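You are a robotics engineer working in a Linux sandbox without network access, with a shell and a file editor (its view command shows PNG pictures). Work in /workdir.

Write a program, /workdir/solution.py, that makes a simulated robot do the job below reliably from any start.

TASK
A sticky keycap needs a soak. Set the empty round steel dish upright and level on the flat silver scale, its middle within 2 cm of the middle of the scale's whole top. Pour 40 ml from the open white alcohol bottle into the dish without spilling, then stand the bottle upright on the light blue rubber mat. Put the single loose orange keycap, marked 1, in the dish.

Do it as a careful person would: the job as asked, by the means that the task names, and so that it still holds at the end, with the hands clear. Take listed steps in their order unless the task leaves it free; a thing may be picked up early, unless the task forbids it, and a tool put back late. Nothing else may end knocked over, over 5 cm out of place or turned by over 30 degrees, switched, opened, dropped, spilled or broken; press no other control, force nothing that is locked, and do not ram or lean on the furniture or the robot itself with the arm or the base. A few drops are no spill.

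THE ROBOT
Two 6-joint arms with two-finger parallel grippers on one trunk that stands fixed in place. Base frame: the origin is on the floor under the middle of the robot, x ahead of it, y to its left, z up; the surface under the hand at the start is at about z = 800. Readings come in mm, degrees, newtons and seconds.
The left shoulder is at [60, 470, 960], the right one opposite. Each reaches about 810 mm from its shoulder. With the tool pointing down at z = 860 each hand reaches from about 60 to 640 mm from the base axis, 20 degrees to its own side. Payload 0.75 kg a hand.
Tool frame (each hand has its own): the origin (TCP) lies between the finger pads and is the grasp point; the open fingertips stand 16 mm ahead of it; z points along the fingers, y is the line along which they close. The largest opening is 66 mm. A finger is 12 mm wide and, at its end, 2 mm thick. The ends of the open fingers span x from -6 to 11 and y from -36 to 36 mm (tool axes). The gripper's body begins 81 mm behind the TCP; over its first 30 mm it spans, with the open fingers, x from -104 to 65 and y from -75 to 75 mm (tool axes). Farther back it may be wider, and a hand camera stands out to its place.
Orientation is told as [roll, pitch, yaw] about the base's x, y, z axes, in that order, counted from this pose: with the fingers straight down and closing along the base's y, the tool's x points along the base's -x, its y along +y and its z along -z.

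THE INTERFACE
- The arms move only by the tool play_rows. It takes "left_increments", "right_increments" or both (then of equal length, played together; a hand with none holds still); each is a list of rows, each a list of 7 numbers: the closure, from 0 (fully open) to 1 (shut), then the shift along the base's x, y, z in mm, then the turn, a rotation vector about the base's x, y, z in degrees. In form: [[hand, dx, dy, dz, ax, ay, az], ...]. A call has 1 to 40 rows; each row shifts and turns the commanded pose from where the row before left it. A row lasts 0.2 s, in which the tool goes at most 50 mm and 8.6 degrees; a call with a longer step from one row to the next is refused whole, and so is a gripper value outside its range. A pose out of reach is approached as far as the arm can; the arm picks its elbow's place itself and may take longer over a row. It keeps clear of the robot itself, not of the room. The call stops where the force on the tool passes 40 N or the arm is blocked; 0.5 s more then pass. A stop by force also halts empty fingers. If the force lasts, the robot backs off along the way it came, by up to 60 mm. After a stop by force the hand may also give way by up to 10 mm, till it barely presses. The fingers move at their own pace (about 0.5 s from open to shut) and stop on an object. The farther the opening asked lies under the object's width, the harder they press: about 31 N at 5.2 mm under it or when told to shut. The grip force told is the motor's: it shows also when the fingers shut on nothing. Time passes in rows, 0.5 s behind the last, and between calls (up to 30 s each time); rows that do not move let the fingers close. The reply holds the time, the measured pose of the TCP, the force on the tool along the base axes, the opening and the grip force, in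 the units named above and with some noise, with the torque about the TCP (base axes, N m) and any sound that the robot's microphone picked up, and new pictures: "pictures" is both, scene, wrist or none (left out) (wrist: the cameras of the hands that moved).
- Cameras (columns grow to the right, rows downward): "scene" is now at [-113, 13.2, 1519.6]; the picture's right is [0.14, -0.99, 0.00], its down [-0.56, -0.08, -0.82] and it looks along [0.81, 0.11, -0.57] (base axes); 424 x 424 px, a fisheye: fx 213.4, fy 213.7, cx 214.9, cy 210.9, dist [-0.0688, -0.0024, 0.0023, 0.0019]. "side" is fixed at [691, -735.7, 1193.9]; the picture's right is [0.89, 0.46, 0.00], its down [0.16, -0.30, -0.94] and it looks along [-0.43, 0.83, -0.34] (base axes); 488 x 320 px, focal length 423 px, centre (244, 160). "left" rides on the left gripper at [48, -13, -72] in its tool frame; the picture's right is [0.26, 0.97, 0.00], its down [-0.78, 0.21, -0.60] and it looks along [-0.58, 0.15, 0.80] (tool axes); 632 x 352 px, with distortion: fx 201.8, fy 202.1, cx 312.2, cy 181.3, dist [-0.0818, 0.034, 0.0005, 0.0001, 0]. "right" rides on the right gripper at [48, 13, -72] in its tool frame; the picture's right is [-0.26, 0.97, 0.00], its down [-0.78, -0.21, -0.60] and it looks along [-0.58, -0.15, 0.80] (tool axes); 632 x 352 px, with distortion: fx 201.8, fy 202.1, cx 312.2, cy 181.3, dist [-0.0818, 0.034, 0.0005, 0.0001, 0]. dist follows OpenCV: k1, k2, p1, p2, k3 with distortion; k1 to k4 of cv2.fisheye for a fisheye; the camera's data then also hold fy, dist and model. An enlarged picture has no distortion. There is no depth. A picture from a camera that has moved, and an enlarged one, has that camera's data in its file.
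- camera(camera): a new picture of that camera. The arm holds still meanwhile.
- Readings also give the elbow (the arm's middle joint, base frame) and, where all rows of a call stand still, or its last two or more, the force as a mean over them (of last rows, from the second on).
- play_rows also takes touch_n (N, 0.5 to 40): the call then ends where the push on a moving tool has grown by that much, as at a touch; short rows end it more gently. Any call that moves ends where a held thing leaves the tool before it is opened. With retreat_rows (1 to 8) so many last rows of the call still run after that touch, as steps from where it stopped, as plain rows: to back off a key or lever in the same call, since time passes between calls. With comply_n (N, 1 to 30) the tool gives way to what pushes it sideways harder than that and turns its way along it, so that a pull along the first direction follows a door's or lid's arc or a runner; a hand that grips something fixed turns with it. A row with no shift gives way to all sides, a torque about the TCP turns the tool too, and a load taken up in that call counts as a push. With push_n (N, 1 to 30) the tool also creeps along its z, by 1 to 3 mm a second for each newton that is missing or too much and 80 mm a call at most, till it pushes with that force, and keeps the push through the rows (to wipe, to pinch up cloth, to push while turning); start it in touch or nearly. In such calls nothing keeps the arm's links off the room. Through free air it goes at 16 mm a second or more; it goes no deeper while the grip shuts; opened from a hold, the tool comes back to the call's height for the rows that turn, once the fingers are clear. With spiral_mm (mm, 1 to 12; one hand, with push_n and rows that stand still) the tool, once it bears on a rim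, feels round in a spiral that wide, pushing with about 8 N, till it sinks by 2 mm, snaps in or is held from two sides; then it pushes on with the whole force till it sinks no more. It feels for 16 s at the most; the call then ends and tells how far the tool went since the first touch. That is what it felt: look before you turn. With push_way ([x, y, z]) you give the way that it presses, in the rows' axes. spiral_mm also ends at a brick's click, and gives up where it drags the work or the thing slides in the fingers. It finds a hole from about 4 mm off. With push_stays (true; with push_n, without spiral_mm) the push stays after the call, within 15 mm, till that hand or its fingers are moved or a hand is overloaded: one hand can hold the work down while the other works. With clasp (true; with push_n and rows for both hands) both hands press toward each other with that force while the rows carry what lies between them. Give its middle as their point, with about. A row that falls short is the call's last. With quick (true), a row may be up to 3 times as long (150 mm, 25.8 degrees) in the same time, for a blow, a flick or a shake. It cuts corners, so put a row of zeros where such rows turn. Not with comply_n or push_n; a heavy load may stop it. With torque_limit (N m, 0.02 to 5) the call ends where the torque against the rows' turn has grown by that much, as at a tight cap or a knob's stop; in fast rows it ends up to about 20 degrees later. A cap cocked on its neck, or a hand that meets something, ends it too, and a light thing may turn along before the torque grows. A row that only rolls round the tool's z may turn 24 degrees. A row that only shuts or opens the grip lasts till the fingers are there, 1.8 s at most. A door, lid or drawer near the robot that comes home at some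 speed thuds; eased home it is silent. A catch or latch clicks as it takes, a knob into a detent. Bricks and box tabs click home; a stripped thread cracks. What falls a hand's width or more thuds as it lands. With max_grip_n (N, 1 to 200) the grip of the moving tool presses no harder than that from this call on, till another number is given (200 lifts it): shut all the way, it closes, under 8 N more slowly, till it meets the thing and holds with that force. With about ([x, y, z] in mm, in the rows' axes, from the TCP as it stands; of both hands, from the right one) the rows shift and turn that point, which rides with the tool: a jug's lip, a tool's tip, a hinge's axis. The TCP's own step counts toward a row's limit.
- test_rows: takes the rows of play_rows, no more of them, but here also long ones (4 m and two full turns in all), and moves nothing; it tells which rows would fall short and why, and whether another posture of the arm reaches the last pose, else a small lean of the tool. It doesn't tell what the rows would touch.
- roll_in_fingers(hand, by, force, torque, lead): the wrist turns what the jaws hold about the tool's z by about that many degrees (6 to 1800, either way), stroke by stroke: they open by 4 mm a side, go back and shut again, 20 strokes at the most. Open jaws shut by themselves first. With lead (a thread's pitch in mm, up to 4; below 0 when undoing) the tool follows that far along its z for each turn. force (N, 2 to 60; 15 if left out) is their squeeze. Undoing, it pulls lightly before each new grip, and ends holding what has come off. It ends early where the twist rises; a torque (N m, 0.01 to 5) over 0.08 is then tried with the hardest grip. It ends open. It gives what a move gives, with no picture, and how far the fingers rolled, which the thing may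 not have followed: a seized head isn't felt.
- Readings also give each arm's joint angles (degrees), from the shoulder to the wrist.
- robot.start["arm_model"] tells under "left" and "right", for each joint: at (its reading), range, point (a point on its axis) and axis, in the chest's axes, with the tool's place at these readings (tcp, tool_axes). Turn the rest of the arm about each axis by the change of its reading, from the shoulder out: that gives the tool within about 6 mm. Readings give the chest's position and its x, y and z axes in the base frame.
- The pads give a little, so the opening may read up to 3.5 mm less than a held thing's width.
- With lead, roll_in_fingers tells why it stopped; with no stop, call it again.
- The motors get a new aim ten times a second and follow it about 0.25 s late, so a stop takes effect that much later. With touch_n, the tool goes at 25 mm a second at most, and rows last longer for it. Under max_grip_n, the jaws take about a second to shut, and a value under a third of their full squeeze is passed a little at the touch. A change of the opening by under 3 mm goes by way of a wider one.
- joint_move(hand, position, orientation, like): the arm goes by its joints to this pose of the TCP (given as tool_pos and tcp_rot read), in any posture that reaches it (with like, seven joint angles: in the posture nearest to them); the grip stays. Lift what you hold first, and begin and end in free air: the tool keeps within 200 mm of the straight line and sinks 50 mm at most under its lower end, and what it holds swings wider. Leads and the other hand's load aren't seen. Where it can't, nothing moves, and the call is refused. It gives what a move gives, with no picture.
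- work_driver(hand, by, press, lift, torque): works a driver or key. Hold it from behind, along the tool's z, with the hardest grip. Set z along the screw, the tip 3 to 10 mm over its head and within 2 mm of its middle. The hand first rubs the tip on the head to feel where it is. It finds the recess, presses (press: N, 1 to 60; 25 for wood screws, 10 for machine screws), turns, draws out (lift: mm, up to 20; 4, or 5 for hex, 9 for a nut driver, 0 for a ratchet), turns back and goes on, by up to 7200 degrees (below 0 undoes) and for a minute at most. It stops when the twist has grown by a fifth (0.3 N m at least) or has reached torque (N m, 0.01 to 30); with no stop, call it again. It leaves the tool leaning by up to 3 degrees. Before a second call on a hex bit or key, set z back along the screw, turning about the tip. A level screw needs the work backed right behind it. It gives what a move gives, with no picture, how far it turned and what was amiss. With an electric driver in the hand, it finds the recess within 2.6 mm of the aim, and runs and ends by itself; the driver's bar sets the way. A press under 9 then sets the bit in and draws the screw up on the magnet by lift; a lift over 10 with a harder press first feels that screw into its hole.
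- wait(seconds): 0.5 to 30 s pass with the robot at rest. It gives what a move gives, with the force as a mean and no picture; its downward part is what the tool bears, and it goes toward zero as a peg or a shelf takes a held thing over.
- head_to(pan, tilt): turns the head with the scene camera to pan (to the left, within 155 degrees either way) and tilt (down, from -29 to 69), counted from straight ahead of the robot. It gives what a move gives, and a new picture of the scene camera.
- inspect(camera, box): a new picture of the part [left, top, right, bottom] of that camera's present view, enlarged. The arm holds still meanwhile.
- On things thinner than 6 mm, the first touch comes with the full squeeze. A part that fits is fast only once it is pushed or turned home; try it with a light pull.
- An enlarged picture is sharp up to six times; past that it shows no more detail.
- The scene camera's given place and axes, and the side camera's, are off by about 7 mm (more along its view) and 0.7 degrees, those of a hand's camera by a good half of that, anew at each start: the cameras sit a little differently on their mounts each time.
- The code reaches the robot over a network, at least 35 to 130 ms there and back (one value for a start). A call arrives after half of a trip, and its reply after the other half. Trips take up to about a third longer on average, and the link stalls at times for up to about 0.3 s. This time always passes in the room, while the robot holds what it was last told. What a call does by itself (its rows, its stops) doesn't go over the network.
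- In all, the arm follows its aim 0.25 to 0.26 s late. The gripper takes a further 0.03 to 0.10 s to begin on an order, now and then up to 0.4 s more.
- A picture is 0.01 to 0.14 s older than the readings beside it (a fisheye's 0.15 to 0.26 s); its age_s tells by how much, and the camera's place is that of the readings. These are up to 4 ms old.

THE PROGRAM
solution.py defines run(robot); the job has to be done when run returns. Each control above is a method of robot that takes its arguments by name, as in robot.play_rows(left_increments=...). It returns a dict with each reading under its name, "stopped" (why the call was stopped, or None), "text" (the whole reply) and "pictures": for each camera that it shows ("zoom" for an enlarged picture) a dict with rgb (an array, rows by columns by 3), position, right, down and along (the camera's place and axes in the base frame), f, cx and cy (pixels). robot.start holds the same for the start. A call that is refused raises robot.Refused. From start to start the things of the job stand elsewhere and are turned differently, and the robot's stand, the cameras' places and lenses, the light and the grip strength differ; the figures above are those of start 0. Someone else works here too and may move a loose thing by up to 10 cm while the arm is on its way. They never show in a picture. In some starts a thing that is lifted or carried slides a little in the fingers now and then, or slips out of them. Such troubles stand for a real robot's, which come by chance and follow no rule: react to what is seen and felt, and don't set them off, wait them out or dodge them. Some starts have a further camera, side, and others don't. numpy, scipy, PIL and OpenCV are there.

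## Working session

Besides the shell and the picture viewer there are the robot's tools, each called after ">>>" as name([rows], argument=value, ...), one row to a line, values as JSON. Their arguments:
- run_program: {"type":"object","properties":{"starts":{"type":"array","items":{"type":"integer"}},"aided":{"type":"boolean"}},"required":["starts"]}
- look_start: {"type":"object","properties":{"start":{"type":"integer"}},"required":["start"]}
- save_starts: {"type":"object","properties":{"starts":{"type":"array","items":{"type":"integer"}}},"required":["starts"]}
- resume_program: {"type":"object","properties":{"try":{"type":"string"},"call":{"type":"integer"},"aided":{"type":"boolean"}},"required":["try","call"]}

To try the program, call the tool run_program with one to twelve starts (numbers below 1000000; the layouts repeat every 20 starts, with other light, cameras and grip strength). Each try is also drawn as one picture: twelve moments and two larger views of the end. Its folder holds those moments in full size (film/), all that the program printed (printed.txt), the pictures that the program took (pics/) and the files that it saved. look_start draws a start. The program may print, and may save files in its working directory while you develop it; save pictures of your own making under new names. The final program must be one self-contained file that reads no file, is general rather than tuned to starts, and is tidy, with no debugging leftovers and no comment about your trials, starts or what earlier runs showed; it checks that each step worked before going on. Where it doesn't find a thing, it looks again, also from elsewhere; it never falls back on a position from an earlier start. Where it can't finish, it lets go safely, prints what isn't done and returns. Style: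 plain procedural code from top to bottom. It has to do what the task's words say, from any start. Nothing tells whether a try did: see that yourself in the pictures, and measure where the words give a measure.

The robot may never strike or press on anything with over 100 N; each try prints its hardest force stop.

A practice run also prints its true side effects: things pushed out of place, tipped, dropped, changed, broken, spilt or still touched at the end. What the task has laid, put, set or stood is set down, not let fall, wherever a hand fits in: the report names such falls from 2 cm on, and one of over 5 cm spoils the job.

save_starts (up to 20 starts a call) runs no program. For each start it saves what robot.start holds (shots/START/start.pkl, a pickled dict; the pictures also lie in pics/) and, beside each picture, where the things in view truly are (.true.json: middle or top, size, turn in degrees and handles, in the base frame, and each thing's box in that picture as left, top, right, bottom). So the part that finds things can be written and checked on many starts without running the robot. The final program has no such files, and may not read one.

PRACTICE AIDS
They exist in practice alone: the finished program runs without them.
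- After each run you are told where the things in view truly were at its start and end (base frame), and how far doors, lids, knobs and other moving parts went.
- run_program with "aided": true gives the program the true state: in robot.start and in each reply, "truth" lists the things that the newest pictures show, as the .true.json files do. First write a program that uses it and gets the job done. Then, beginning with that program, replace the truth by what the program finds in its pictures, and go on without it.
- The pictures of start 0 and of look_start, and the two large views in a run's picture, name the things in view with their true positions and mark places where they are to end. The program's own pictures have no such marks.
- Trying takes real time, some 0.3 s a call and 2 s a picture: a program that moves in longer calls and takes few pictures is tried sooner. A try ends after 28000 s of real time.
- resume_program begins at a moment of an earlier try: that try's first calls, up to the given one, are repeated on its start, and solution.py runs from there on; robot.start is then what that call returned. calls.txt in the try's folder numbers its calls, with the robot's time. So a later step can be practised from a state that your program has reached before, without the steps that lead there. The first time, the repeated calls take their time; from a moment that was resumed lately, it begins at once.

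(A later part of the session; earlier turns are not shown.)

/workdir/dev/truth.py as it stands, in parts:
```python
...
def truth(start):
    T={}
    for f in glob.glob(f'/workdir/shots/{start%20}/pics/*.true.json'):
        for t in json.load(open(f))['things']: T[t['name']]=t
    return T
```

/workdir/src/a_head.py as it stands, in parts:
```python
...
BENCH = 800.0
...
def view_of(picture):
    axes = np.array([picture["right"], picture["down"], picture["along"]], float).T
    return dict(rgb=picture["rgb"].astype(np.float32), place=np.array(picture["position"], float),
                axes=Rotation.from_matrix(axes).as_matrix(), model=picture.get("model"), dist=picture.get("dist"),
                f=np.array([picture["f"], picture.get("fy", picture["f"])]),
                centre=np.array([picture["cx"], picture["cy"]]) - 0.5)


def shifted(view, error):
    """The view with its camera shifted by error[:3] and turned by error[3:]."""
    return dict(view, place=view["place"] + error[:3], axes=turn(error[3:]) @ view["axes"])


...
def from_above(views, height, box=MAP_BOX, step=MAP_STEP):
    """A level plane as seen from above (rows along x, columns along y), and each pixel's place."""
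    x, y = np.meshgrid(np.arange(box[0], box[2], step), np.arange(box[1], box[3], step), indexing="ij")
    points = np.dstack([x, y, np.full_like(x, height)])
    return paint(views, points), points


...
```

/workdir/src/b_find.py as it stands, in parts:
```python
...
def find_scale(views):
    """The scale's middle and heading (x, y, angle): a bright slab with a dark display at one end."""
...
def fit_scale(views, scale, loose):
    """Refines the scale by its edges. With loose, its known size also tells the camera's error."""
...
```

```bash
cd /workdir && cat src/b_find.py src/z_debug.py dev/lib0.py dev/exp3.py
```

```text
# ---------------------------------------------------------------- finding the things

def scale_points(scale, local):
    """Points given on the scale's top (x away from its display, y to the left) in the base frame."""
    local = np.asarray(local, float)
    return at(scale, SCALE_TOP) + local[..., :1] * heading(scale[2]) + local[..., 1:2] * heading(scale[2] + 90)


def find_scale(views):
    """The scale's middle and heading (x, y, angle): a bright slab with a dark display at one end."""
    step = 3.0
    rgb, points = from_above(views, SCALE_TOP, step=step)
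    level = np.clip(brightness(rgb) - np.median(brightness(rgb)), 0, 0.6) / 0.6
    level *= rgb.min(-1) > 0.68 * rgb.max(-1)
    x, y = np.mgrid[-50:51, -50:51] * step
    found = (0, None)
    for angle in range(0, 360, 5):
        along, across = np.tensordot([heading(angle)[:2], heading(angle + 90)[:2]], [x, y], 1)
        beyond = np.maximum(abs(along) - SCALE_SIZE[0] / 2, abs(across) - SCALE_SIZE[1] / 2)
        display = (abs(along - DISPLAY_AT) < DISPLAY_SIZE[0] / 2) & (abs(across) < DISPLAY_SIZE[1] / 2)
        slab, border = (beyond < 0) & (beyond > -15), (beyond > 0) & (beyond < 12)
        kernel = slab / slab.sum() - border / border.sum() - 0.15 * display / display.sum()
        _, score, _, (j, i) = cv2.minMaxLoc(cv2.filter2D(level, -1, kernel, borderType=cv2.BORDER_CONSTANT))
        if score > found[0]:
            found = (score, np.r_[points[i, j, :2], angle])
    return found[1] if found[0] > 0.4 else None


def fit_scale(views, scale, loose):
    """Refines the scale by its edges. With loose, its known size also tells the camera's error."""
    places, outward = [], []
    for axis, side in itertools.product((0, 1), (1, -1)):
        out = side * np.eye(2)[axis]
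        for t in np.arange(-SCALE_SIZE[1 - axis] / 2 + 22, SCALE_SIZE[1 - axis] / 2 - 20, 4):
            places.append(out * SCALE_SIZE[axis] / 2 + t * np.eye(2)[1 - axis])
            outward.append(out)
    places, outward = np.array(places), np.array(outward)
    values = np.r_[scale, np.zeros(6)]
    for reach in (14, 4, 2):
        offsets = np.arange(-reach, reach, 0.25)
        points = scale_points(values[:3], places[:, None] + outward[:, None] * offsets[:, None])
        grey = paint([shifted(view, values[3:]) for view in views], points).mean(-1)
        fall = -np.gradient(cv2.GaussianBlur(grey, (9, 1), 2), axis=1)
        edges = points[np.arange(len(places)), fall.argmax(1)]
        directions = (edges - views[0]["place"] - values[3:6]) @ turn(values[6:])

        def misses(v):
            seen = on_level(shifted(views[0], v[3:]), directions @ turn(v[6:]).T, SCALE_TOP)
            normals = scale_points(v[:3], outward) - at(v, SCALE_TOP)
            miss = ((seen - scale_points(v[:3], places)) * normals).sum(1)
            return np.r_[miss, v[3:] / ([1, 1, 7, 0.7, 0.7, 0.1] if loose else 1e-4)]

        fit = least_squares(misses, values, loss="cauchy", f_scale=reach / 6)
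        values = fit.x
    good = np.mean(np.abs(fit.fun[:len(places)]) < 1) > 0.55
    return (values[:3], values[3:]) if good else (None, None)


def find_dish(views, floor, box=MAP_BOX):
    """The middle of the foot of the dish, standing upright at this height, or None."""
    rgb, points = from_above(views, floor + DISH_HEIGHT, box, 1.0)
    field = edge_field(rgb, 1.0)
    y, x = np.mgrid[-40:41, -40:41]
    sectors = []
    for middle in range(0, 360, 60):
        band = np.exp(-(np.hypot(x, y) - DISH_RADIUS) ** 2 / 2) * (np.cos(np.arctan2(y, x) - np.radians(middle)) > 0.86)
        kernel = band * np.exp(2j * np.arctan2(y, x)) / band.sum()
        sectors.append(cv2.filter2D(field.real, -1, kernel.real) + cv2.filter2D(field.imag, -1, kernel.imag))
    colourless = (rgb.min(-1) > 0.6 * rgb.max(-1)).astype(np.float32)
    score = np.sort(sectors, axis=0)[1:4].mean(0) * cv2.blur(colourless, (45, 45))
    _, quality, _, (j, i) = cv2.minMaxLoc(score)
    rim = heading(np.arange(0, 360, 3))[:, 1::-1] * DISH_RADIUS
    (dj, di), _ = climb(lambda tries: outline_score(field, tries[:, None] + rim + [j, i]), [0, 0], [1.5, 1.5], 2)
    DEBUG.update(dish=(quality, np.where(np.hypot(*(points - points[i, j])[..., :2].T).T > 25, score, 0).max()))  #DBG
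    return at(points[i, j] + [di, dj, 0], floor) if quality > 0.42 else None


def blueness(rgb):
    return (rgb[..., 2] - rgb[..., :2].mean(-1)) / (rgb.sum(-1) + 30)


def bottle_score(view, axis, sigma=1.0):
    """A function that rates places of the bottle's foot, by its outline, mouth and blue ring."""
    field, blue = edge_field(view["rgb"], sigma), blur(blueness(view["rgb"]), sigma)
    heights = np.arange(BOTTLE_PROFILE[0][0], BOTTLE_PROFILE[-1][0], 2.0)
    radii = np.interp(heights, *np.transpose(BOTTLE_PROFILE))
    taper = np.gradient(radii, heights)
    arc, circle = heading(np.linspace(-80, 80, 17)), heading(np.arange(0, 360, 12))

    def score(feet):
        sight = view["place"] - feet[:, None]
        rise = sight @ axis
        toward = sight - rise[..., None] * axis
        distance = np.linalg.norm(toward, axis=-1)
        toward = unit(toward)
        across = np.cross(axis, toward)

        def pixels(height, radius, cos, sin):
            height, radius, cos, sin = (np.asarray(a)[..., None] for a in (height, radius, cos, sin))
            return project(view, feet[:, None] + height * axis + radius * (cos * toward + sin * across))

        cos = np.clip((radii + taper * (rise - heights)) / distance, -0.8, 0.8)
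        sides = sum(outline_score(field, pixels(heights, radii, cos, s * np.sqrt(1 - cos ** 2))) for s in (1, -1))
        mouth = outline_score(field, pixels(BOTTLE_HEIGHT, NECK_RADIUS - 1, circle[:, 0], circle[:, 1]))
        ring, neck, shoulder = (sample(blue, pixels(RING_HEIGHT + dh, r, arc[:, 0], arc[:, 1]))
                                for dh, r in [(0, RING_RADIUS), (7, NECK_RADIUS), (-7, RING_RADIUS + 3.5)])
        ring = np.tanh((ring - np.maximum(neck, shoulder)) / 0.1).mean(-1)
        DEBUG.update(parts=(sides / 2, mouth, ring))  #DBG
        return 0.2 * sides + 0.2 * mouth + 0.4 * ring

    return score


def fit_bottle(view, foot, reach):
    """The upright bottle's foot within reach of a guess, and the fit's quality."""
    for sigma, span, count in [(2.0, reach, 2 * int(reach / 1.5) + 1), (1.0, 2.0, 9)]:
        score = bottle_score(view, UP, sigma)
        place, quality = climb(lambda xy: score(np.c_[xy, np.full(len(xy), foot[2])]), foot[:2], [span] * 2, 1, count)
        foot = at(place, foot[2])
    return foot, quality


def find_bottle(views, floor, box=MAP_BOX):
    """The foot of the upright bottle, or None. Thin blue lines are tried as its ring."""
    rgb, points = from_above(views, floor + RING_HEIGHT, box)
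    lines = cv2.morphologyEx(blur(blueness(rgb), 0.8), cv2.MORPH_TOPHAT, np.ones((9, 9), np.uint8))
    y, x = np.mgrid[-24:25, -24:25] * MAP_STEP
    band = np.exp(-(np.hypot(x, y) - RING_RADIUS) ** 2 / 4)
    rings = cv2.filter2D(lines, -1, band / band.sum())
    fits = []
    for _ in range(5):
        _, _, _, (j, i) = cv2.minMaxLoc(rings)
        cv2.circle(rings, (j, i), 30, 0, -1)
        fits.append(fit_bottle(best_view(views, points[i, j]), at(points[i, j], floor), 6))
    foot, quality = max(fits, key=lambda fit: fit[1])
    DEBUG.update(bottle=[round(f[1], 2) for f in fits])  #DBG
    return foot if quality > 0.4 else None


def orangeness(rgb):
    red, green, blue = np.moveaxis(rgb, -1, 0)
    return np.minimum(red - 1.15 * green, 2.5 * (green - blue)) / (red + 20)


def fit_keycap(view, middle):
    """The keycap's foot and heading near a guess, and how well its shape fits the orange patch."""
    centre = project(view, middle + UP * KEY_HEIGHT / 2)
    half = int(24 * view["f"][0] / np.linalg.norm(view["place"] - middle)) + 6
    patch = np.clip(orangeness(cv2.getRectSubPix(view["rgb"], (2 * half + 1,) * 2, tuple(centre))) / 0.3, 0, 1)
    patch = cv2.morphologyEx(cv2.resize(patch, None, fx=2, fy=2), cv2.MORPH_CLOSE, np.ones((half // 3 | 1,) * 2))

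    def score(tries):
        scores = []
        for x, y, angle in tries:
            corners = heading(angle + np.arange(45, 360, 90)) * np.sqrt(2)
            solid = np.vstack([corners * KEY_FOOT, corners * KEY_TOP + UP * KEY_HEIGHT]) + [x, y, middle[2]]
            pixels = (project(view, solid) - centre + half) * 2 + 0.5
            shape = cv2.fillConvexPoly(np.zeros_like(patch), cv2.convexHull(np.int32(pixels * 16)), 1, shift=4)
            scores.append(np.minimum(shape, patch).sum() / (np.maximum(shape, patch).sum() + 1e-6))
        return np.array(scores)

    (x, y, angle), quality = climb(score, [middle[0], middle[1], 0], [6, 6, 40])
    return np.array([x, y, middle[2]]), angle, quality


def find_keycap(views, floor, box=MAP_BOX):
    """The foot and heading of the lone orange keycap, or None."""
    rgb, points = from_above(views, floor + KEY_HEIGHT / 2, box)
    mask = cv2.morphologyEx(np.uint8(orangeness(blur(rgb, 0.8)) > 0.15), cv2.MORPH_CLOSE, np.ones((5, 5)))
    count, labels, stats, _ = cv2.connectedComponentsWithStats(mask)
    fits = []
    for label in range(1, count):
        if 120 < stats[label, cv2.CC_STAT_AREA] * MAP_STEP ** 2 < 900:
            middle = points[labels == label].mean(0)
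            fits.append(fit_keycap(best_view(views, middle), at(middle, floor)))
    DEBUG.update(key=[round(f[2], 2) for f in fits])  #DBG
    best = max(fits, key=lambda fit: fit[2], default=None)
    return best[:2] if best and best[2] > 0.6 else None


def mat_room(views):
    """Places on the light blue mat, and how much bare mat lies around each."""
    step = 2.0
    rgb, points = from_above(views, MAT_TOP, step=step)
    rgb = blur(rgb, 0.8)
    rgb = rgb / np.median(rgb[rgb.min(-1) > 5], axis=0)
    red, green, blue = np.moveaxis(rgb, -1, 0)
    mask = np.uint8((blue > 1.3 * red) & (green > 1.15 * red) & (blue > 1.05 * green) & (blue > 1.1))
    count, labels, stats, _ = cv2.connectedComponentsWithStats(mask)
    if count < 2 or stats[1:, cv2.CC_STAT_AREA].max() * step ** 2 < 15000:
        return None
    mat = np.uint8(labels == 1 + stats[1:, cv2.CC_STAT_AREA].argmax())
    room = cv2.distanceTransform(cv2.morphologyEx(mat, cv2.MORPH_CLOSE, np.ones((3, 3))), cv2.DIST_L2, 5) * step
    DEBUG.update(mat=room)  #DBG
    return points[room > 0], room[room > 0]
import pickle, time  #DBG
np.set_printoptions(precision=1, suppress=True, linewidth=220)  #DBG
DEBUG = {}  #DBG
KEEP = []  #DBG
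def LOG(*a):  #DBG
    with open("log.txt", "a") as f: print(*[("%.2f" % x) if isinstance(x, (float, np.floating)) else x for x in a], file=f)  #DBG
def SAVE(tag, **k):  #DBG
    def small(v):  #DBG
        if isinstance(v, dict) and "rgb" in v: return dict(v, rgb=v["rgb"].astype(np.uint8))  #DBG
        if isinstance(v, list): return [small(x) for x in v]  #DBG
        return v  #DBG
    with open("keep.pkl", "ab") as f: pickle.dump((tag, {n: small(v) for n, v in k.items()}), f)  #DBG
def TRUTH(bot, name):  #DBG
    for t in bot.truth:  #DBG
        if t["name"] == name: return t["centre"], t.get("tilt"), t.get("foot_top_z")  #DBG
import numpy as np, cv2, json, pickle
from scipy.spatial.transform import Rotation as Rot
np.set_printoptions(precision=1,suppress=True,linewidth=200)
DOWN=np.diag([-1.,1.,-1.])
SH={'left':np.array([60.,470,960]),'right':np.array([60.,-470,960])}
def rv(v): return Rot.from_rotvec(np.array(v,float),degrees=True).as_matrix()
def vr(R): return Rot.from_matrix(R).as_rotvec(degrees=True)
def pose(r,h): return np.array(r[h+'_tool_pos'],float),Rot.from_euler('xyz',r[h+'_tcp_rot'],degrees=True).as_matrix()@DOWN
def aim(az,lean,roll=0):
    return rv([0,0,az])@rv([0,-lean,0])@rv([0,0,roll])@DOWN
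def azim(h,p): return np.degrees(np.arctan2(p[1]-SH[h][1],p[0]-SH[h][0]))
def proj(p, P):
    d=np.array(P,float)-p['position']; v=np.array([d@p['right'],d@p['down'],d@p['along']])
    if p.get('model')=='fisheye':
        r=np.hypot(v[0],v[1]); t=np.arctan2(r,v[2]); k=p['dist']
        td=t*(1+k[0]*t**2+k[1]*t**4+k[2]*t**6+k[3]*t**8)
        return p['cx']+p['f']*td*v[0]/r, p['cy']+p['fy']*td*v[1]/r
    return p['cx']+p['f']*v[0]/v[2], p['cy']+p['f']*v[1]/v[2]
class S: pass
def go(robot,h,p,R,g=0,step=30,turn=7,tail=1,**k):
    p0,R0=S.cmd[h]
    d=np.array(p,float)-p0; w=vr(R@R0.T)
    n=int(max(1,np.ceil(np.linalg.norm(d)/step),np.ceil(np.linalg.norm(w)/turn)))
    rows=[[g]+list(d/n)+list(w/n)]*n+[[g,0,0,0,0,0,0]]*tail
    while rows:
        r=robot.play_rows(**{h+'_increments':rows[:40]},**k); rows=rows[40:]
    S.cmd[h]=(np.array(p,float),R); S.r=r
    q,Q=pose(r,h)
    print(h,'t',r['time'],'cmd',np.array(p),'err',q-p,vr(Q@R.T),'F',r[h+'_wrist_force'],'w',r[h+'_gripper_width'],'j',r[h+'_joint angles'],r['stopped'])
    return r
def begin(robot):
    S.cmd={h:pose(robot.start,h) for h in SH}; S.r=robot.start; S.log=[]
def zoom(robot,cam,p,P,h):
    u,v=proj(p,P)
    H,W=p['rgb'].shape[:2]; u=np.clip(u,h,W-h); v=np.clip(v,h,H-h)
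    return robot.inspect(camera=cam,box=[int(u-h),int(v-h),int(u+h),int(v+h)])['pictures']['zoom']
J6=[0,1,3,4,5,6]
def fk(m,q):
    R=np.eye(3); t=np.zeros(3); ax=[]; pt=[]
    for i,j in enumerate(J6):
        a=np.array(m['axis'][j]); a=a/np.linalg.norm(a); p=np.array(m['point'][j])+[0,0,960]
        ax.append(R@a); pt.append(R@p+t)
        G=cv2.Rodrigues(a*np.radians(q[i]-m['at'][j]))[0]
        t=t+R@(p-G@p); R=R@G
    P=R@(np.array(m['tcp'])+[0,0,960])+t
    Q=R@Rot.from_matrix(np.array(m['tool_axes']).T).as_matrix()
    J=np.array([np.r_[np.cross(a,P-p)*np.pi/180,a] for a,p in zip(ax,pt)]).T
    return P,Q,J
def joints(r,h): return np.array(r[h+'_joint angles'])[J6]
def ik(m,p,R,q):
    q=np.array(q,float)
    for _ in range(30):
        P,Q,J=fk(m,q); e=np.r_[p-P,vr(R@Q.T)]
        if np.abs(e).max()<1e-3: break
        d=np.linalg.solve(J.T@J+1e-4*np.eye(6),J.T@e); q+=d/max(1,np.abs(d).max()/15)
    return q
def run(robot):
    import builtins
    pr=builtins.print; builtins.print=lambda *a,**k:None
    begin(robot)
    go(robot,'left',[250,480,1120],aim(0,0))
    go(robot,'right',[250,-480,1120],aim(0,0))
    r=robot.head_to(pan=0,tilt=52); p=r['pictures']['scene']
    out={'tiles':[],'views':[],'scene':p,'start':robot.start,'truth':r['truth'],'tips':[]}
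    for x in (300,560):
        for y in (-440,-220,0,220,440):
            out['tiles'].append(zoom(robot,'scene',p,[x,y,800],36))
    def shot(h):
        r=robot.camera(camera=h)
        out['views'].append((h,S.r,r['pictures'][h]))
    T={t['name']:t for t in r['truth']}
    shot('left'); shot('right')
    d=np.array(T['rinsing dish']['centre'])
    go(robot,'left',[d[0],d[1],960],aim(azim('left',d),0)); shot('left')
    go(robot,'left',[d[0],d[1],890],aim(azim('left',d),0)); shot('left')
    for b in ([216,90,316,190],[326,70,426,170]):
        pass
    out['tips'].append(('left',S.r,robot.inspect(camera='left',box=[215,85,425,205])['pictures']['zoom']))
    go(robot,'right',[330,-330,1040],aim(0,0)); shot('right')
    out['tips'].append(('right',S.r,robot.inspect(camera='right',box=[200,85,410,205])['pictures']['zoom']))
    pickle.dump(out,open('data.pkl','wb'))
```

View /workdir/start0/pics/000_scene.png

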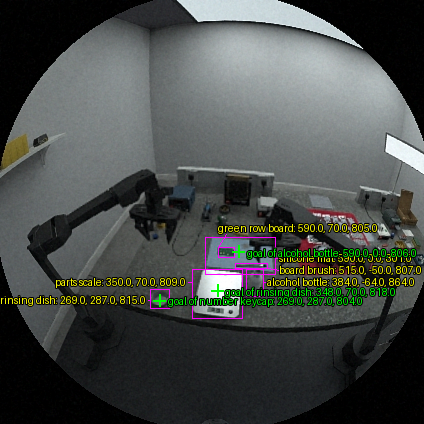

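View /workdir/start0/pics/000_side.png

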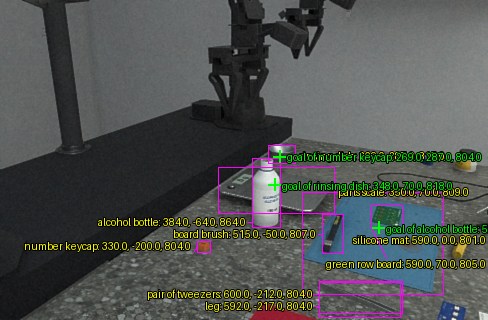

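```bash
cd /workdir && cat dev/tfind.py dev/truth.py; python3 - <<'E'
import pickle, numpy as np, sys
sys.path.insert(0,'dev')
s=pickle.load(open('shots/0/start.pkl','rb'))
import pprint
np.set_printoptions(precision=1,suppress=True,linewidth=200)
pprint.pprint(s['arm_model'],width=200,compact=True)
print(s.keys())
from truth import truth
for i in range(20):
    t=truth(i)
    print(i,*[(n[:8],np.round(t[n]['centre'][:2]).astype(int).tolist(),t[n].get('turn')) for n in t if any(k in n for k in ('dish','bottle','number key','scale','silicone'))])
pprint.pprint(truth(0),width=220,compact=True)
E
```

```text
import glob,pickle,time,sys
from truth import truth
exec(open('src/a_head.py').read()+open('src/b_find.py').read()+open('src/z_debug.py').read())
np.set_printoptions(precision=1,suppress=True,linewidth=200)
mats=[]
for f in sorted(glob.glob('runs/006*/data.pkl')):
    D=pickle.load(open(f,'rb')); T=truth(int(f[14:16]))
    t0=time.time()
    V=[view_of(t) for t in D['tiles']]
    s=find_scale(V); s,e=fit_scale(V,s,True)
    V=[shifted(v,e) for v in V]
    ts=np.array(T['parts scale']['centre'])
    def rel(p): return (turn([0,0,-s[2]])@(at(p,0)-at(s,0))+at(ts,0))[:2]
    t1=time.time()
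    d=find_dish(V,BENCH); t2=time.time(); b=find_bottle(V,BENCH); t3=time.time(); k=find_keycap(V,BENCH); m=mat_room(V)
    mats.append(cv2.resize(DEBUG['mat'][120:,150:420],None,fx=1,fy=1)[::-1,::-1]*3)
    print(f[9:16],'scale',s-[ts[0],ts[1],0],e,'| dish',rel(d)-T['rinsing dish']['centre'][:2],np.round(DEBUG['dish'],2).tolist().__repr__()[:5],'%.2f'%DEBUG['dish'][1],'| bot',None if b is None else rel(b)-T['alcohol bottle']['centre'][:2],DEBUG['bottle'][:3],'| key',None if k is None else (rel(k[0])-T['number keycap']['centre'][:2],round(float(k[1]-s[2]),1)),DEBUG['key'],'%.1f %.1f %.1f %.1f'%(t1-t0,t2-t1,t3-t2,time.time()-t3))
cv2.imwrite('dev/m.png',np.vstack([np.hstack(mats[i*4:i*4+4]) for i in range(3)]).astype(np.uint8))
for f in sorted(glob.glob('runs/006*/data.pkl')):
    D=pickle.load(open(f,'rb')); V=[view_of(t) for t in D['tiles']]; s,e=fit_scale(V,find_scale(V),True); V=[shifted(v,e) for v in V]
    M=from_above(V,BENCH)[0].mean(-1); d=find_dish(V,BENCH); out=[]
    for h in ('left','right'):
        vs=[]
        for hh,r,p in [(h,D['start'],D['start']['pictures'][h])]+D['views']:
            if hh!=h: continue
            q=np.array(r[h+'_tool_pos']); Q=Rotation.from_euler('xyz',r[h+'_tcp_rot'],degrees=True).as_matrix()@FINGERS_DOWN
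            v=view_of(p); vs.append(dict(v,place=Q.T@(v['place']-q),axes=Q.T@v['axes']))
        t0=time.time(); a=mount_shift(vs[:2]); b=mount_shift(vs[-1:]); out+=[h,vs[0]['place'],a[0],'%.2f'%a[1],b[0]-a[0],'%.2f'%b[1]]
    w=locate_view(view_of(D['views'][2][2]),M); dd=find_dish([w],BENCH,around(d,120))
    print(f[9:16],*out,'wrist dish',None if dd is None else dd-d,np.round(DEBUG['dish'],2).tolist()[0].__round__(2),'%.2f'%DEBUG['dish'][1])
import json,glob
def truth(start):
    T={}
    for f in glob.glob(f'/workdir/shots/{start%20}/pics/*.true.json'):
        for t in json.load(open(f))['things']: T[t['name']]=t
    return T
{'left': {'at': [38.08, -2.88, 0.0, 86.77, 0.1, 96.69, 37.92],
          'axis': [[0.0, 0.0, -1.0], [0.6168, 0.7871, 0.0], [0.0, 0.0, 0.0], [0.6168, 0.7871, 0.0], [-0.7826, 0.6133, -0.1065], [0.617, 0.787, -0.0017], [0.009, -0.0048, 0.9999]],
          'point': [[60.0, 470.0, -48.0], [60.0, 470.0, 0.0], [60.0, 470.0, 0.0], [95.0, 442.6, 302.6], [251.5, 319.9, 323.9], [329.7, 258.6, 334.6], [328.8, 259.1, 229.8]],
          'range': [[-175.0, 175.0], [-104.0, 70.0], [0.0, 0.0], [2.0, 178.0], [-175.0, 175.0], [-105.0, 126.0], [-175.0, 175.0]],
          'slides': [False, False, False, False, False, False, False],
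          'tcp': [328.0, 259.6, 134.8],
          'tool_axes': [[-1.0, 0.0023, 0.0082], [0.0023, 1.0, 0.0048], [-0.0082, 0.0048, -1.0]]},
 'right': {'at': [53.25, 23.58, 0.0, 61.86, 0.04, 95.33, 53.19],
           'axis': [[0.0, 0.0, 1.0], [-0.8013, 0.5983, 0.0], [0.0, 0.0, 0.0], [-0.8013, 0.5983, 0.0], [0.5964, 0.7987, 0.0795], [-0.8013, 0.5982, 0.0007], [-0.0087, -0.0104, -0.9999]],
           'point': [[60.0, -470.0, -48.1], [60.0, -470.0, 0.0], [60.0, -470.0, 0.0], [164.5, -330.1, 251.1], [283.7, -170.4, 267.0], [343.4, -90.5, 275.0], [342.5, -91.6, 170.2]],
           'range': [[-175.0, 175.0], [-104.0, 70.0], [0.0, 0.0], [2.0, 178.0], [-175.0, 175.0], [-105.0, 126.0], [-175.0, 175.0]],
           'slides': [False, False, False, False, False, False, False],
           'tcp': [341.7, -92.6, 75.3],
           'tool_axes': [[-1.0, -0.0003, 0.0079], [-0.0004, 0.9999, -0.0104], [-0.0079, -0.0104, -0.9999]]}}
dict_keys(['stopped', 'text', 'time', 'left_tool_pos', 'left_tcp_rot', 'left_wrist_force', 'left_wrist_torque', 'left_gripper_width', 'left_gripper_force', 'left_joint angles', 'left_elbow', 'right_tool_pos', 'right_tcp_rot', 'right_wrist_force', 'right_wrist_torque', 'right_gripper_width', 'right_gripper_force', 'right_joint angles', 'right_elbow', 'chest position', 'chest axes', 'head pan, tilt', 'pictures', 'arm_model'])Traceback (most recent call last):
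  File "<stdin>", line 11, in <module>
KeyError: 'centre'
```

```bash
cd /workdir && python3 - <<'E'
import pickle, numpy as np, sys
sys.path.insert(0,'dev')
import pprint
np.set_printoptions(precision=1,suppress=True,linewidth=200)
from truth import truth
for i in range(20):
    t=truth(i)
    print(i,*[(n[-6:],np.round(t[n].get('centre',t[n].get('top'))[:2]).astype(int).tolist()) for n in sorted(t) if not n.startswith('goal') and any(k in n for k in ('dish','bottle','number key','scale','silicone','brush','green')) and ('centre' in t[n] or 'top' in t[n])])
for n,v in truth(0).items(): print({k:v[k] for k in v if k!='box'})
E
```

```text
0 ('bottle', [384, -64]) (' brush', [515, -50]) ('dish', [269, 287]) (' board', [590, 70]) ('keycap', [330, -200]) (' scale', [350, 70]) ('le pan', [368, 70]) ('button', [264, 15]) ('g dish', [269, 287]) ('ne mat', [590, 0])
1 ('bottle', [260, -81]) (' brush', [667, 63]) ('dish', [251, 324]) (' board', [585, -52]) ('keycap', [330, -150]) (' scale', [350, 120]) ('le pan', [368, 120]) ('button', [264, 65]) ('g dish', [251, 324]) ('ne mat', [589, 18])
2 ('bottle', [268, -244]) (' brush', [515, -50]) ('dish', [253, 344]) (' board', [590, 70]) ('keycap', [330, -200]) (' scale', [350, 70]) ('le pan', [368, 70]) ('button', [264, 15]) ('g dish', [253, 344]) ('ne mat', [590, 0])
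3 ('bottle', [401, -97]) (' brush', [515, 0]) ('dish', [324, 324]) (' board', [590, 120]) ('keycap', [330, -150]) (' scale', [350, 120]) ('le pan', [368, 120]) ('button', [264, 65]) ('g dish', [324, 324]) ('ne mat', [590, 50])
4 ('bottle', [265, -223]) (' brush', [515, -50]) ('dish', [441, 299]) (' board', [590, 70]) ('keycap', [330, -200]) (' scale', [350, 70]) ('le pan', [368, 70]) ('button', [264, 15]) ('g dish', [441, 299]) ('ne mat', [590, 0])
5 ('bottle', [266, -208]) (' brush', [515, -50]) ('dish', [290, 281]) (' board', [590, 70]) ('keycap', [330, -200]) (' scale', [350, 70]) ('le pan', [368, 70]) ('button', [264, 15]) ('g dish', [290, 281]) ('ne mat', [590, 0])
6 ('bottle', [385, -172]) (' brush', [515, -50]) ('dish', [307, 303]) (' board', [590, 70]) ('keycap', [330, -200]) (' scale', [350, 70]) ('le pan', [368, 70]) ('button', [264, 15]) ('g dish', [307, 303]) ('ne mat', [590, 0])
7 ('bottle', [264, -168]) (' brush', [515, -100]) ('dish', [340, 260]) (' board', [590, 20]) ('keycap', [330, -250]) (' scale', [350, 20]) ('le pan', [368, 20]) ('button', [264, -35]) ('g dish', [340, 260]) ('ne mat', [590, -50])
8 ('bottle', [442, -128]) (' brush', [515, 0]) ('dish', [435, 409]) (' board', [590, 120]) ('keycap', [330, -150]) (' scale', [350, 120]) ('le pan', [368, 120]) ('button', [264, 65]) ('g dish', [435, 409]) ('ne mat', [590, 50])
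9 ('bottle', [248, -237]) (' brush', [515, -100]) ('dish', [359, 293]) (' board', [590, 20]) ('keycap', [330, -250]) (' scale', [350, 20]) ('le pan', [368, 20]) ('button', [264, -35]) ('g dish', [359, 293]) ('ne mat', [590, -50])
10 ('bottle', [240, -73]) (' brush', [515, -50]) ('dish', [282, 368]) (' board', [590, 70]) ('keycap', [330, -200]) (' scale', [350, 70]) ('le pan', [368, 70]) ('button', [264, 15]) ('g dish', [282, 368]) ('ne mat', [590, 0])
11 ('bottle', [327, -253]) (' brush', [515, -50]) ('dish', [256, 267]) (' board', [590, 70]) ('keycap', [330, -200]) (' scale', [350, 70]) ('le pan', [368, 70]) ('button', [264, 15]) ('g dish', [256, 267]) ('ne mat', [590, 0])
12 ('bottle', [314, -115]) (' brush', [515, -50]) ('dish', [446, 312]) (' board', [590, 70]) ('keycap', [330, -200]) (' scale', [350, 70]) ('le pan', [368, 70]) ('button', [264, 15]) ('g dish', [446, 312]) ('ne mat', [590, 0])
13 ('bottle', [421, -86]) (' brush', [515, -50]) ('dish', [379, 323]) (' board', [590, 70]) ('keycap', [330, -200]) (' scale', [350, 70]) ('le pan', [368, 70]) ('button', [264, 15]) ('g dish', [379, 323]) ('ne mat', [590, 0])
14 ('bottle', [468, -263]) (' brush', [565, -100]) ('dish', [482, 263]) (' board', [640, 20]) ('keycap', [380, -250]) (' scale', [400, 20]) ('le pan', [418, 20]) ('button', [314, -35]) ('g dish', [482, 263]) ('ne mat', [640, -50])
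15 ('bottle', [434, -220]) (' brush', [515, -50]) ('dish', [391, 317]) (' board', [590, 70]) ('keycap', [330, -200]) (' scale', [350, 70]) ('le pan', [368, 70]) ('button', [264, 15]) ('g dish', [391, 317]) ('ne mat', [590, 0])
16 ('bottle', [403, -254]) (' brush', [515, -50]) ('dish', [373, 231]) (' board', [590, 70]) ('keycap', [330, -200]) (' scale', [350, 70]) ('le pan', [368, 70]) ('button', [264, 15]) ('g dish', [373, 231]) ('ne mat', [590, 0])
17 ('bottle', [349, -102]) (' brush', [515, -50]) ('dish', [260, 218]) (' board', [590, 70]) ('keycap', [330, -200]) (' scale', [350, 70]) ('le pan', [368, 70]) ('button', [264, 15]) ('g dish', [260, 218]) ('ne mat', [590, 0])
18 ('bottle', [252, -72]) (' brush', [515, 0]) ('dish', [267, 386]) (' board', [590, 120]) ('keycap', [330, -150]) (' scale', [350, 120]) ('le pan', [368, 120]) ('button', [264, 65]) ('g dish', [267, 386]) ('ne mat', [590, 50])
19 ('bottle', [291, -15]) (' brush', [565, 0]) ('dish', [472, 392]) (' board', [640, 120]) ('keycap', [380, -150]) (' scale', [400, 120]) ('le pan', [418, 120]) ('button', [314, 65]) ('g dish', [472, 392]) ('ne mat', [640, 50])
{'name': 'rinsing dish', 'centre': [269.0, 287.0, 815.0], 'size': [72.0, 70.0, 31.0], 'yaw': -34.0, 'tilt': 0, 'foot_top_z': [800.0, 831.0]}
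{'name': 'parts scale pan', 'top': [368.0, 70.0, 818.0], 'size': [146.0, 140.0], 'yaw': -90.0}
{'name': 'alcohol bottle', 'centre': [384.0, -64.0, 864.0], 'size': [50.0, 50.0, 128.0], 'yaw': 58.0, 'tilt': 0, 'foot_top_z': [800.0, 928.0]}
{'name': 'silicone mat', 'centre': [590.0, 0.0, 801.0], 'size': [300.0, 200.0, 3.0], 'yaw': -89.0, 'tilt': 0, 'foot_top_z': [800.0, 803.0]}
{'name': 'number keycap', 'centre': [330.0, -200.0, 804.0], 'size': [18.0, 18.0, 9.0], 'yaw': -90.0, 'tilt': 0, 'foot_top_z': [800.0, 809.0]}
{'name': 'dish', 'top': [269.0, 287.0, 804.0], 'size': [40.0, 40.0], 'yaw': -34.0}
{'name': 'parts scale tare button', 'centre': [264.0, 15.0, 819.0], 'handles': [[264.0, 15.0, 821.0]], 'moves': 'slides', 'axis': [0.0, 0.0, -1.0], 'now': -0.0, 'shut_open': [0.0, 2.0]}
{'name': 'parts scale', 'centre': [350.0, 70.0, 809.0], 'size': [170.0, 220.0, 18.0], 'yaw': -90.0, 'tilt': 0, 'foot_top_z': [800.0, 818.0]}
{'name': 'board brush', 'centre': [515.0, -50.0, 807.0], 'size': [140.0, 13.0, 8.0], 'yaw': -84.0, 'tilt': 0, 'foot_top_z': [803.0, 811.0]}
{'name': 'pair of tweezers', 'centre': [600.0, -212.0, 804.0], 'size': [120.0, 5.0, 8.0], 'yaw': -6.0, 'tilt': 0, 'foot_top_z': [800.0, 808.0]}
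{'name': 'leg', 'centre': [592.0, -217.0, 804.0], 'moves': 'turns', 'axis': [0.0, 0.0, 1.0], 'pivot': [540.0, -209.0, 804.0], 'now': -0.0, 'shut_open': [0.0, 4.0]}
{'name': 'green row board', 'centre': [590.0, 70.0, 805.0], 'size': [80.0, 50.0, 4.0], 'yaw': -87.0, 'tilt': 0, 'foot_top_z': [803.0, 807.0]}
```

View /workdir/dev/m.png

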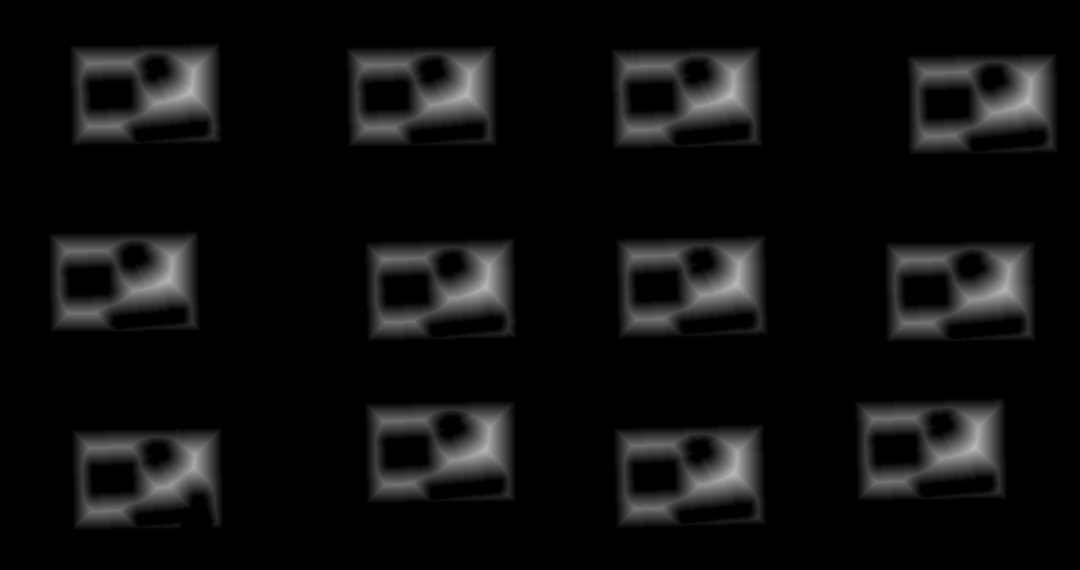

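```bash
cd /workdir && cat > /tmp/v.py <<'E'
import pickle,sys
exec(open('src/a_head.py').read()+open('src/b_find.py').read()+open('src/z_debug.py').read())
D=pickle.load(open('runs/006_start28/data.pkl','rb'))
V=[view_of(t) for t in D['tiles']]
s,e=fit_scale(V,find_scale(V),True); V=[shifted(v,e) for v in V]
rgb,pts=from_above(V,BENCH,(130,-540,790,580),0.9)
cv2.imwrite('dev/o.png',np.clip(rgb[::-1,::-1,::-1]*1.3,0,255).astype(np.uint8))
E
python3 /tmp/v.py
```

```text
(no output)
```

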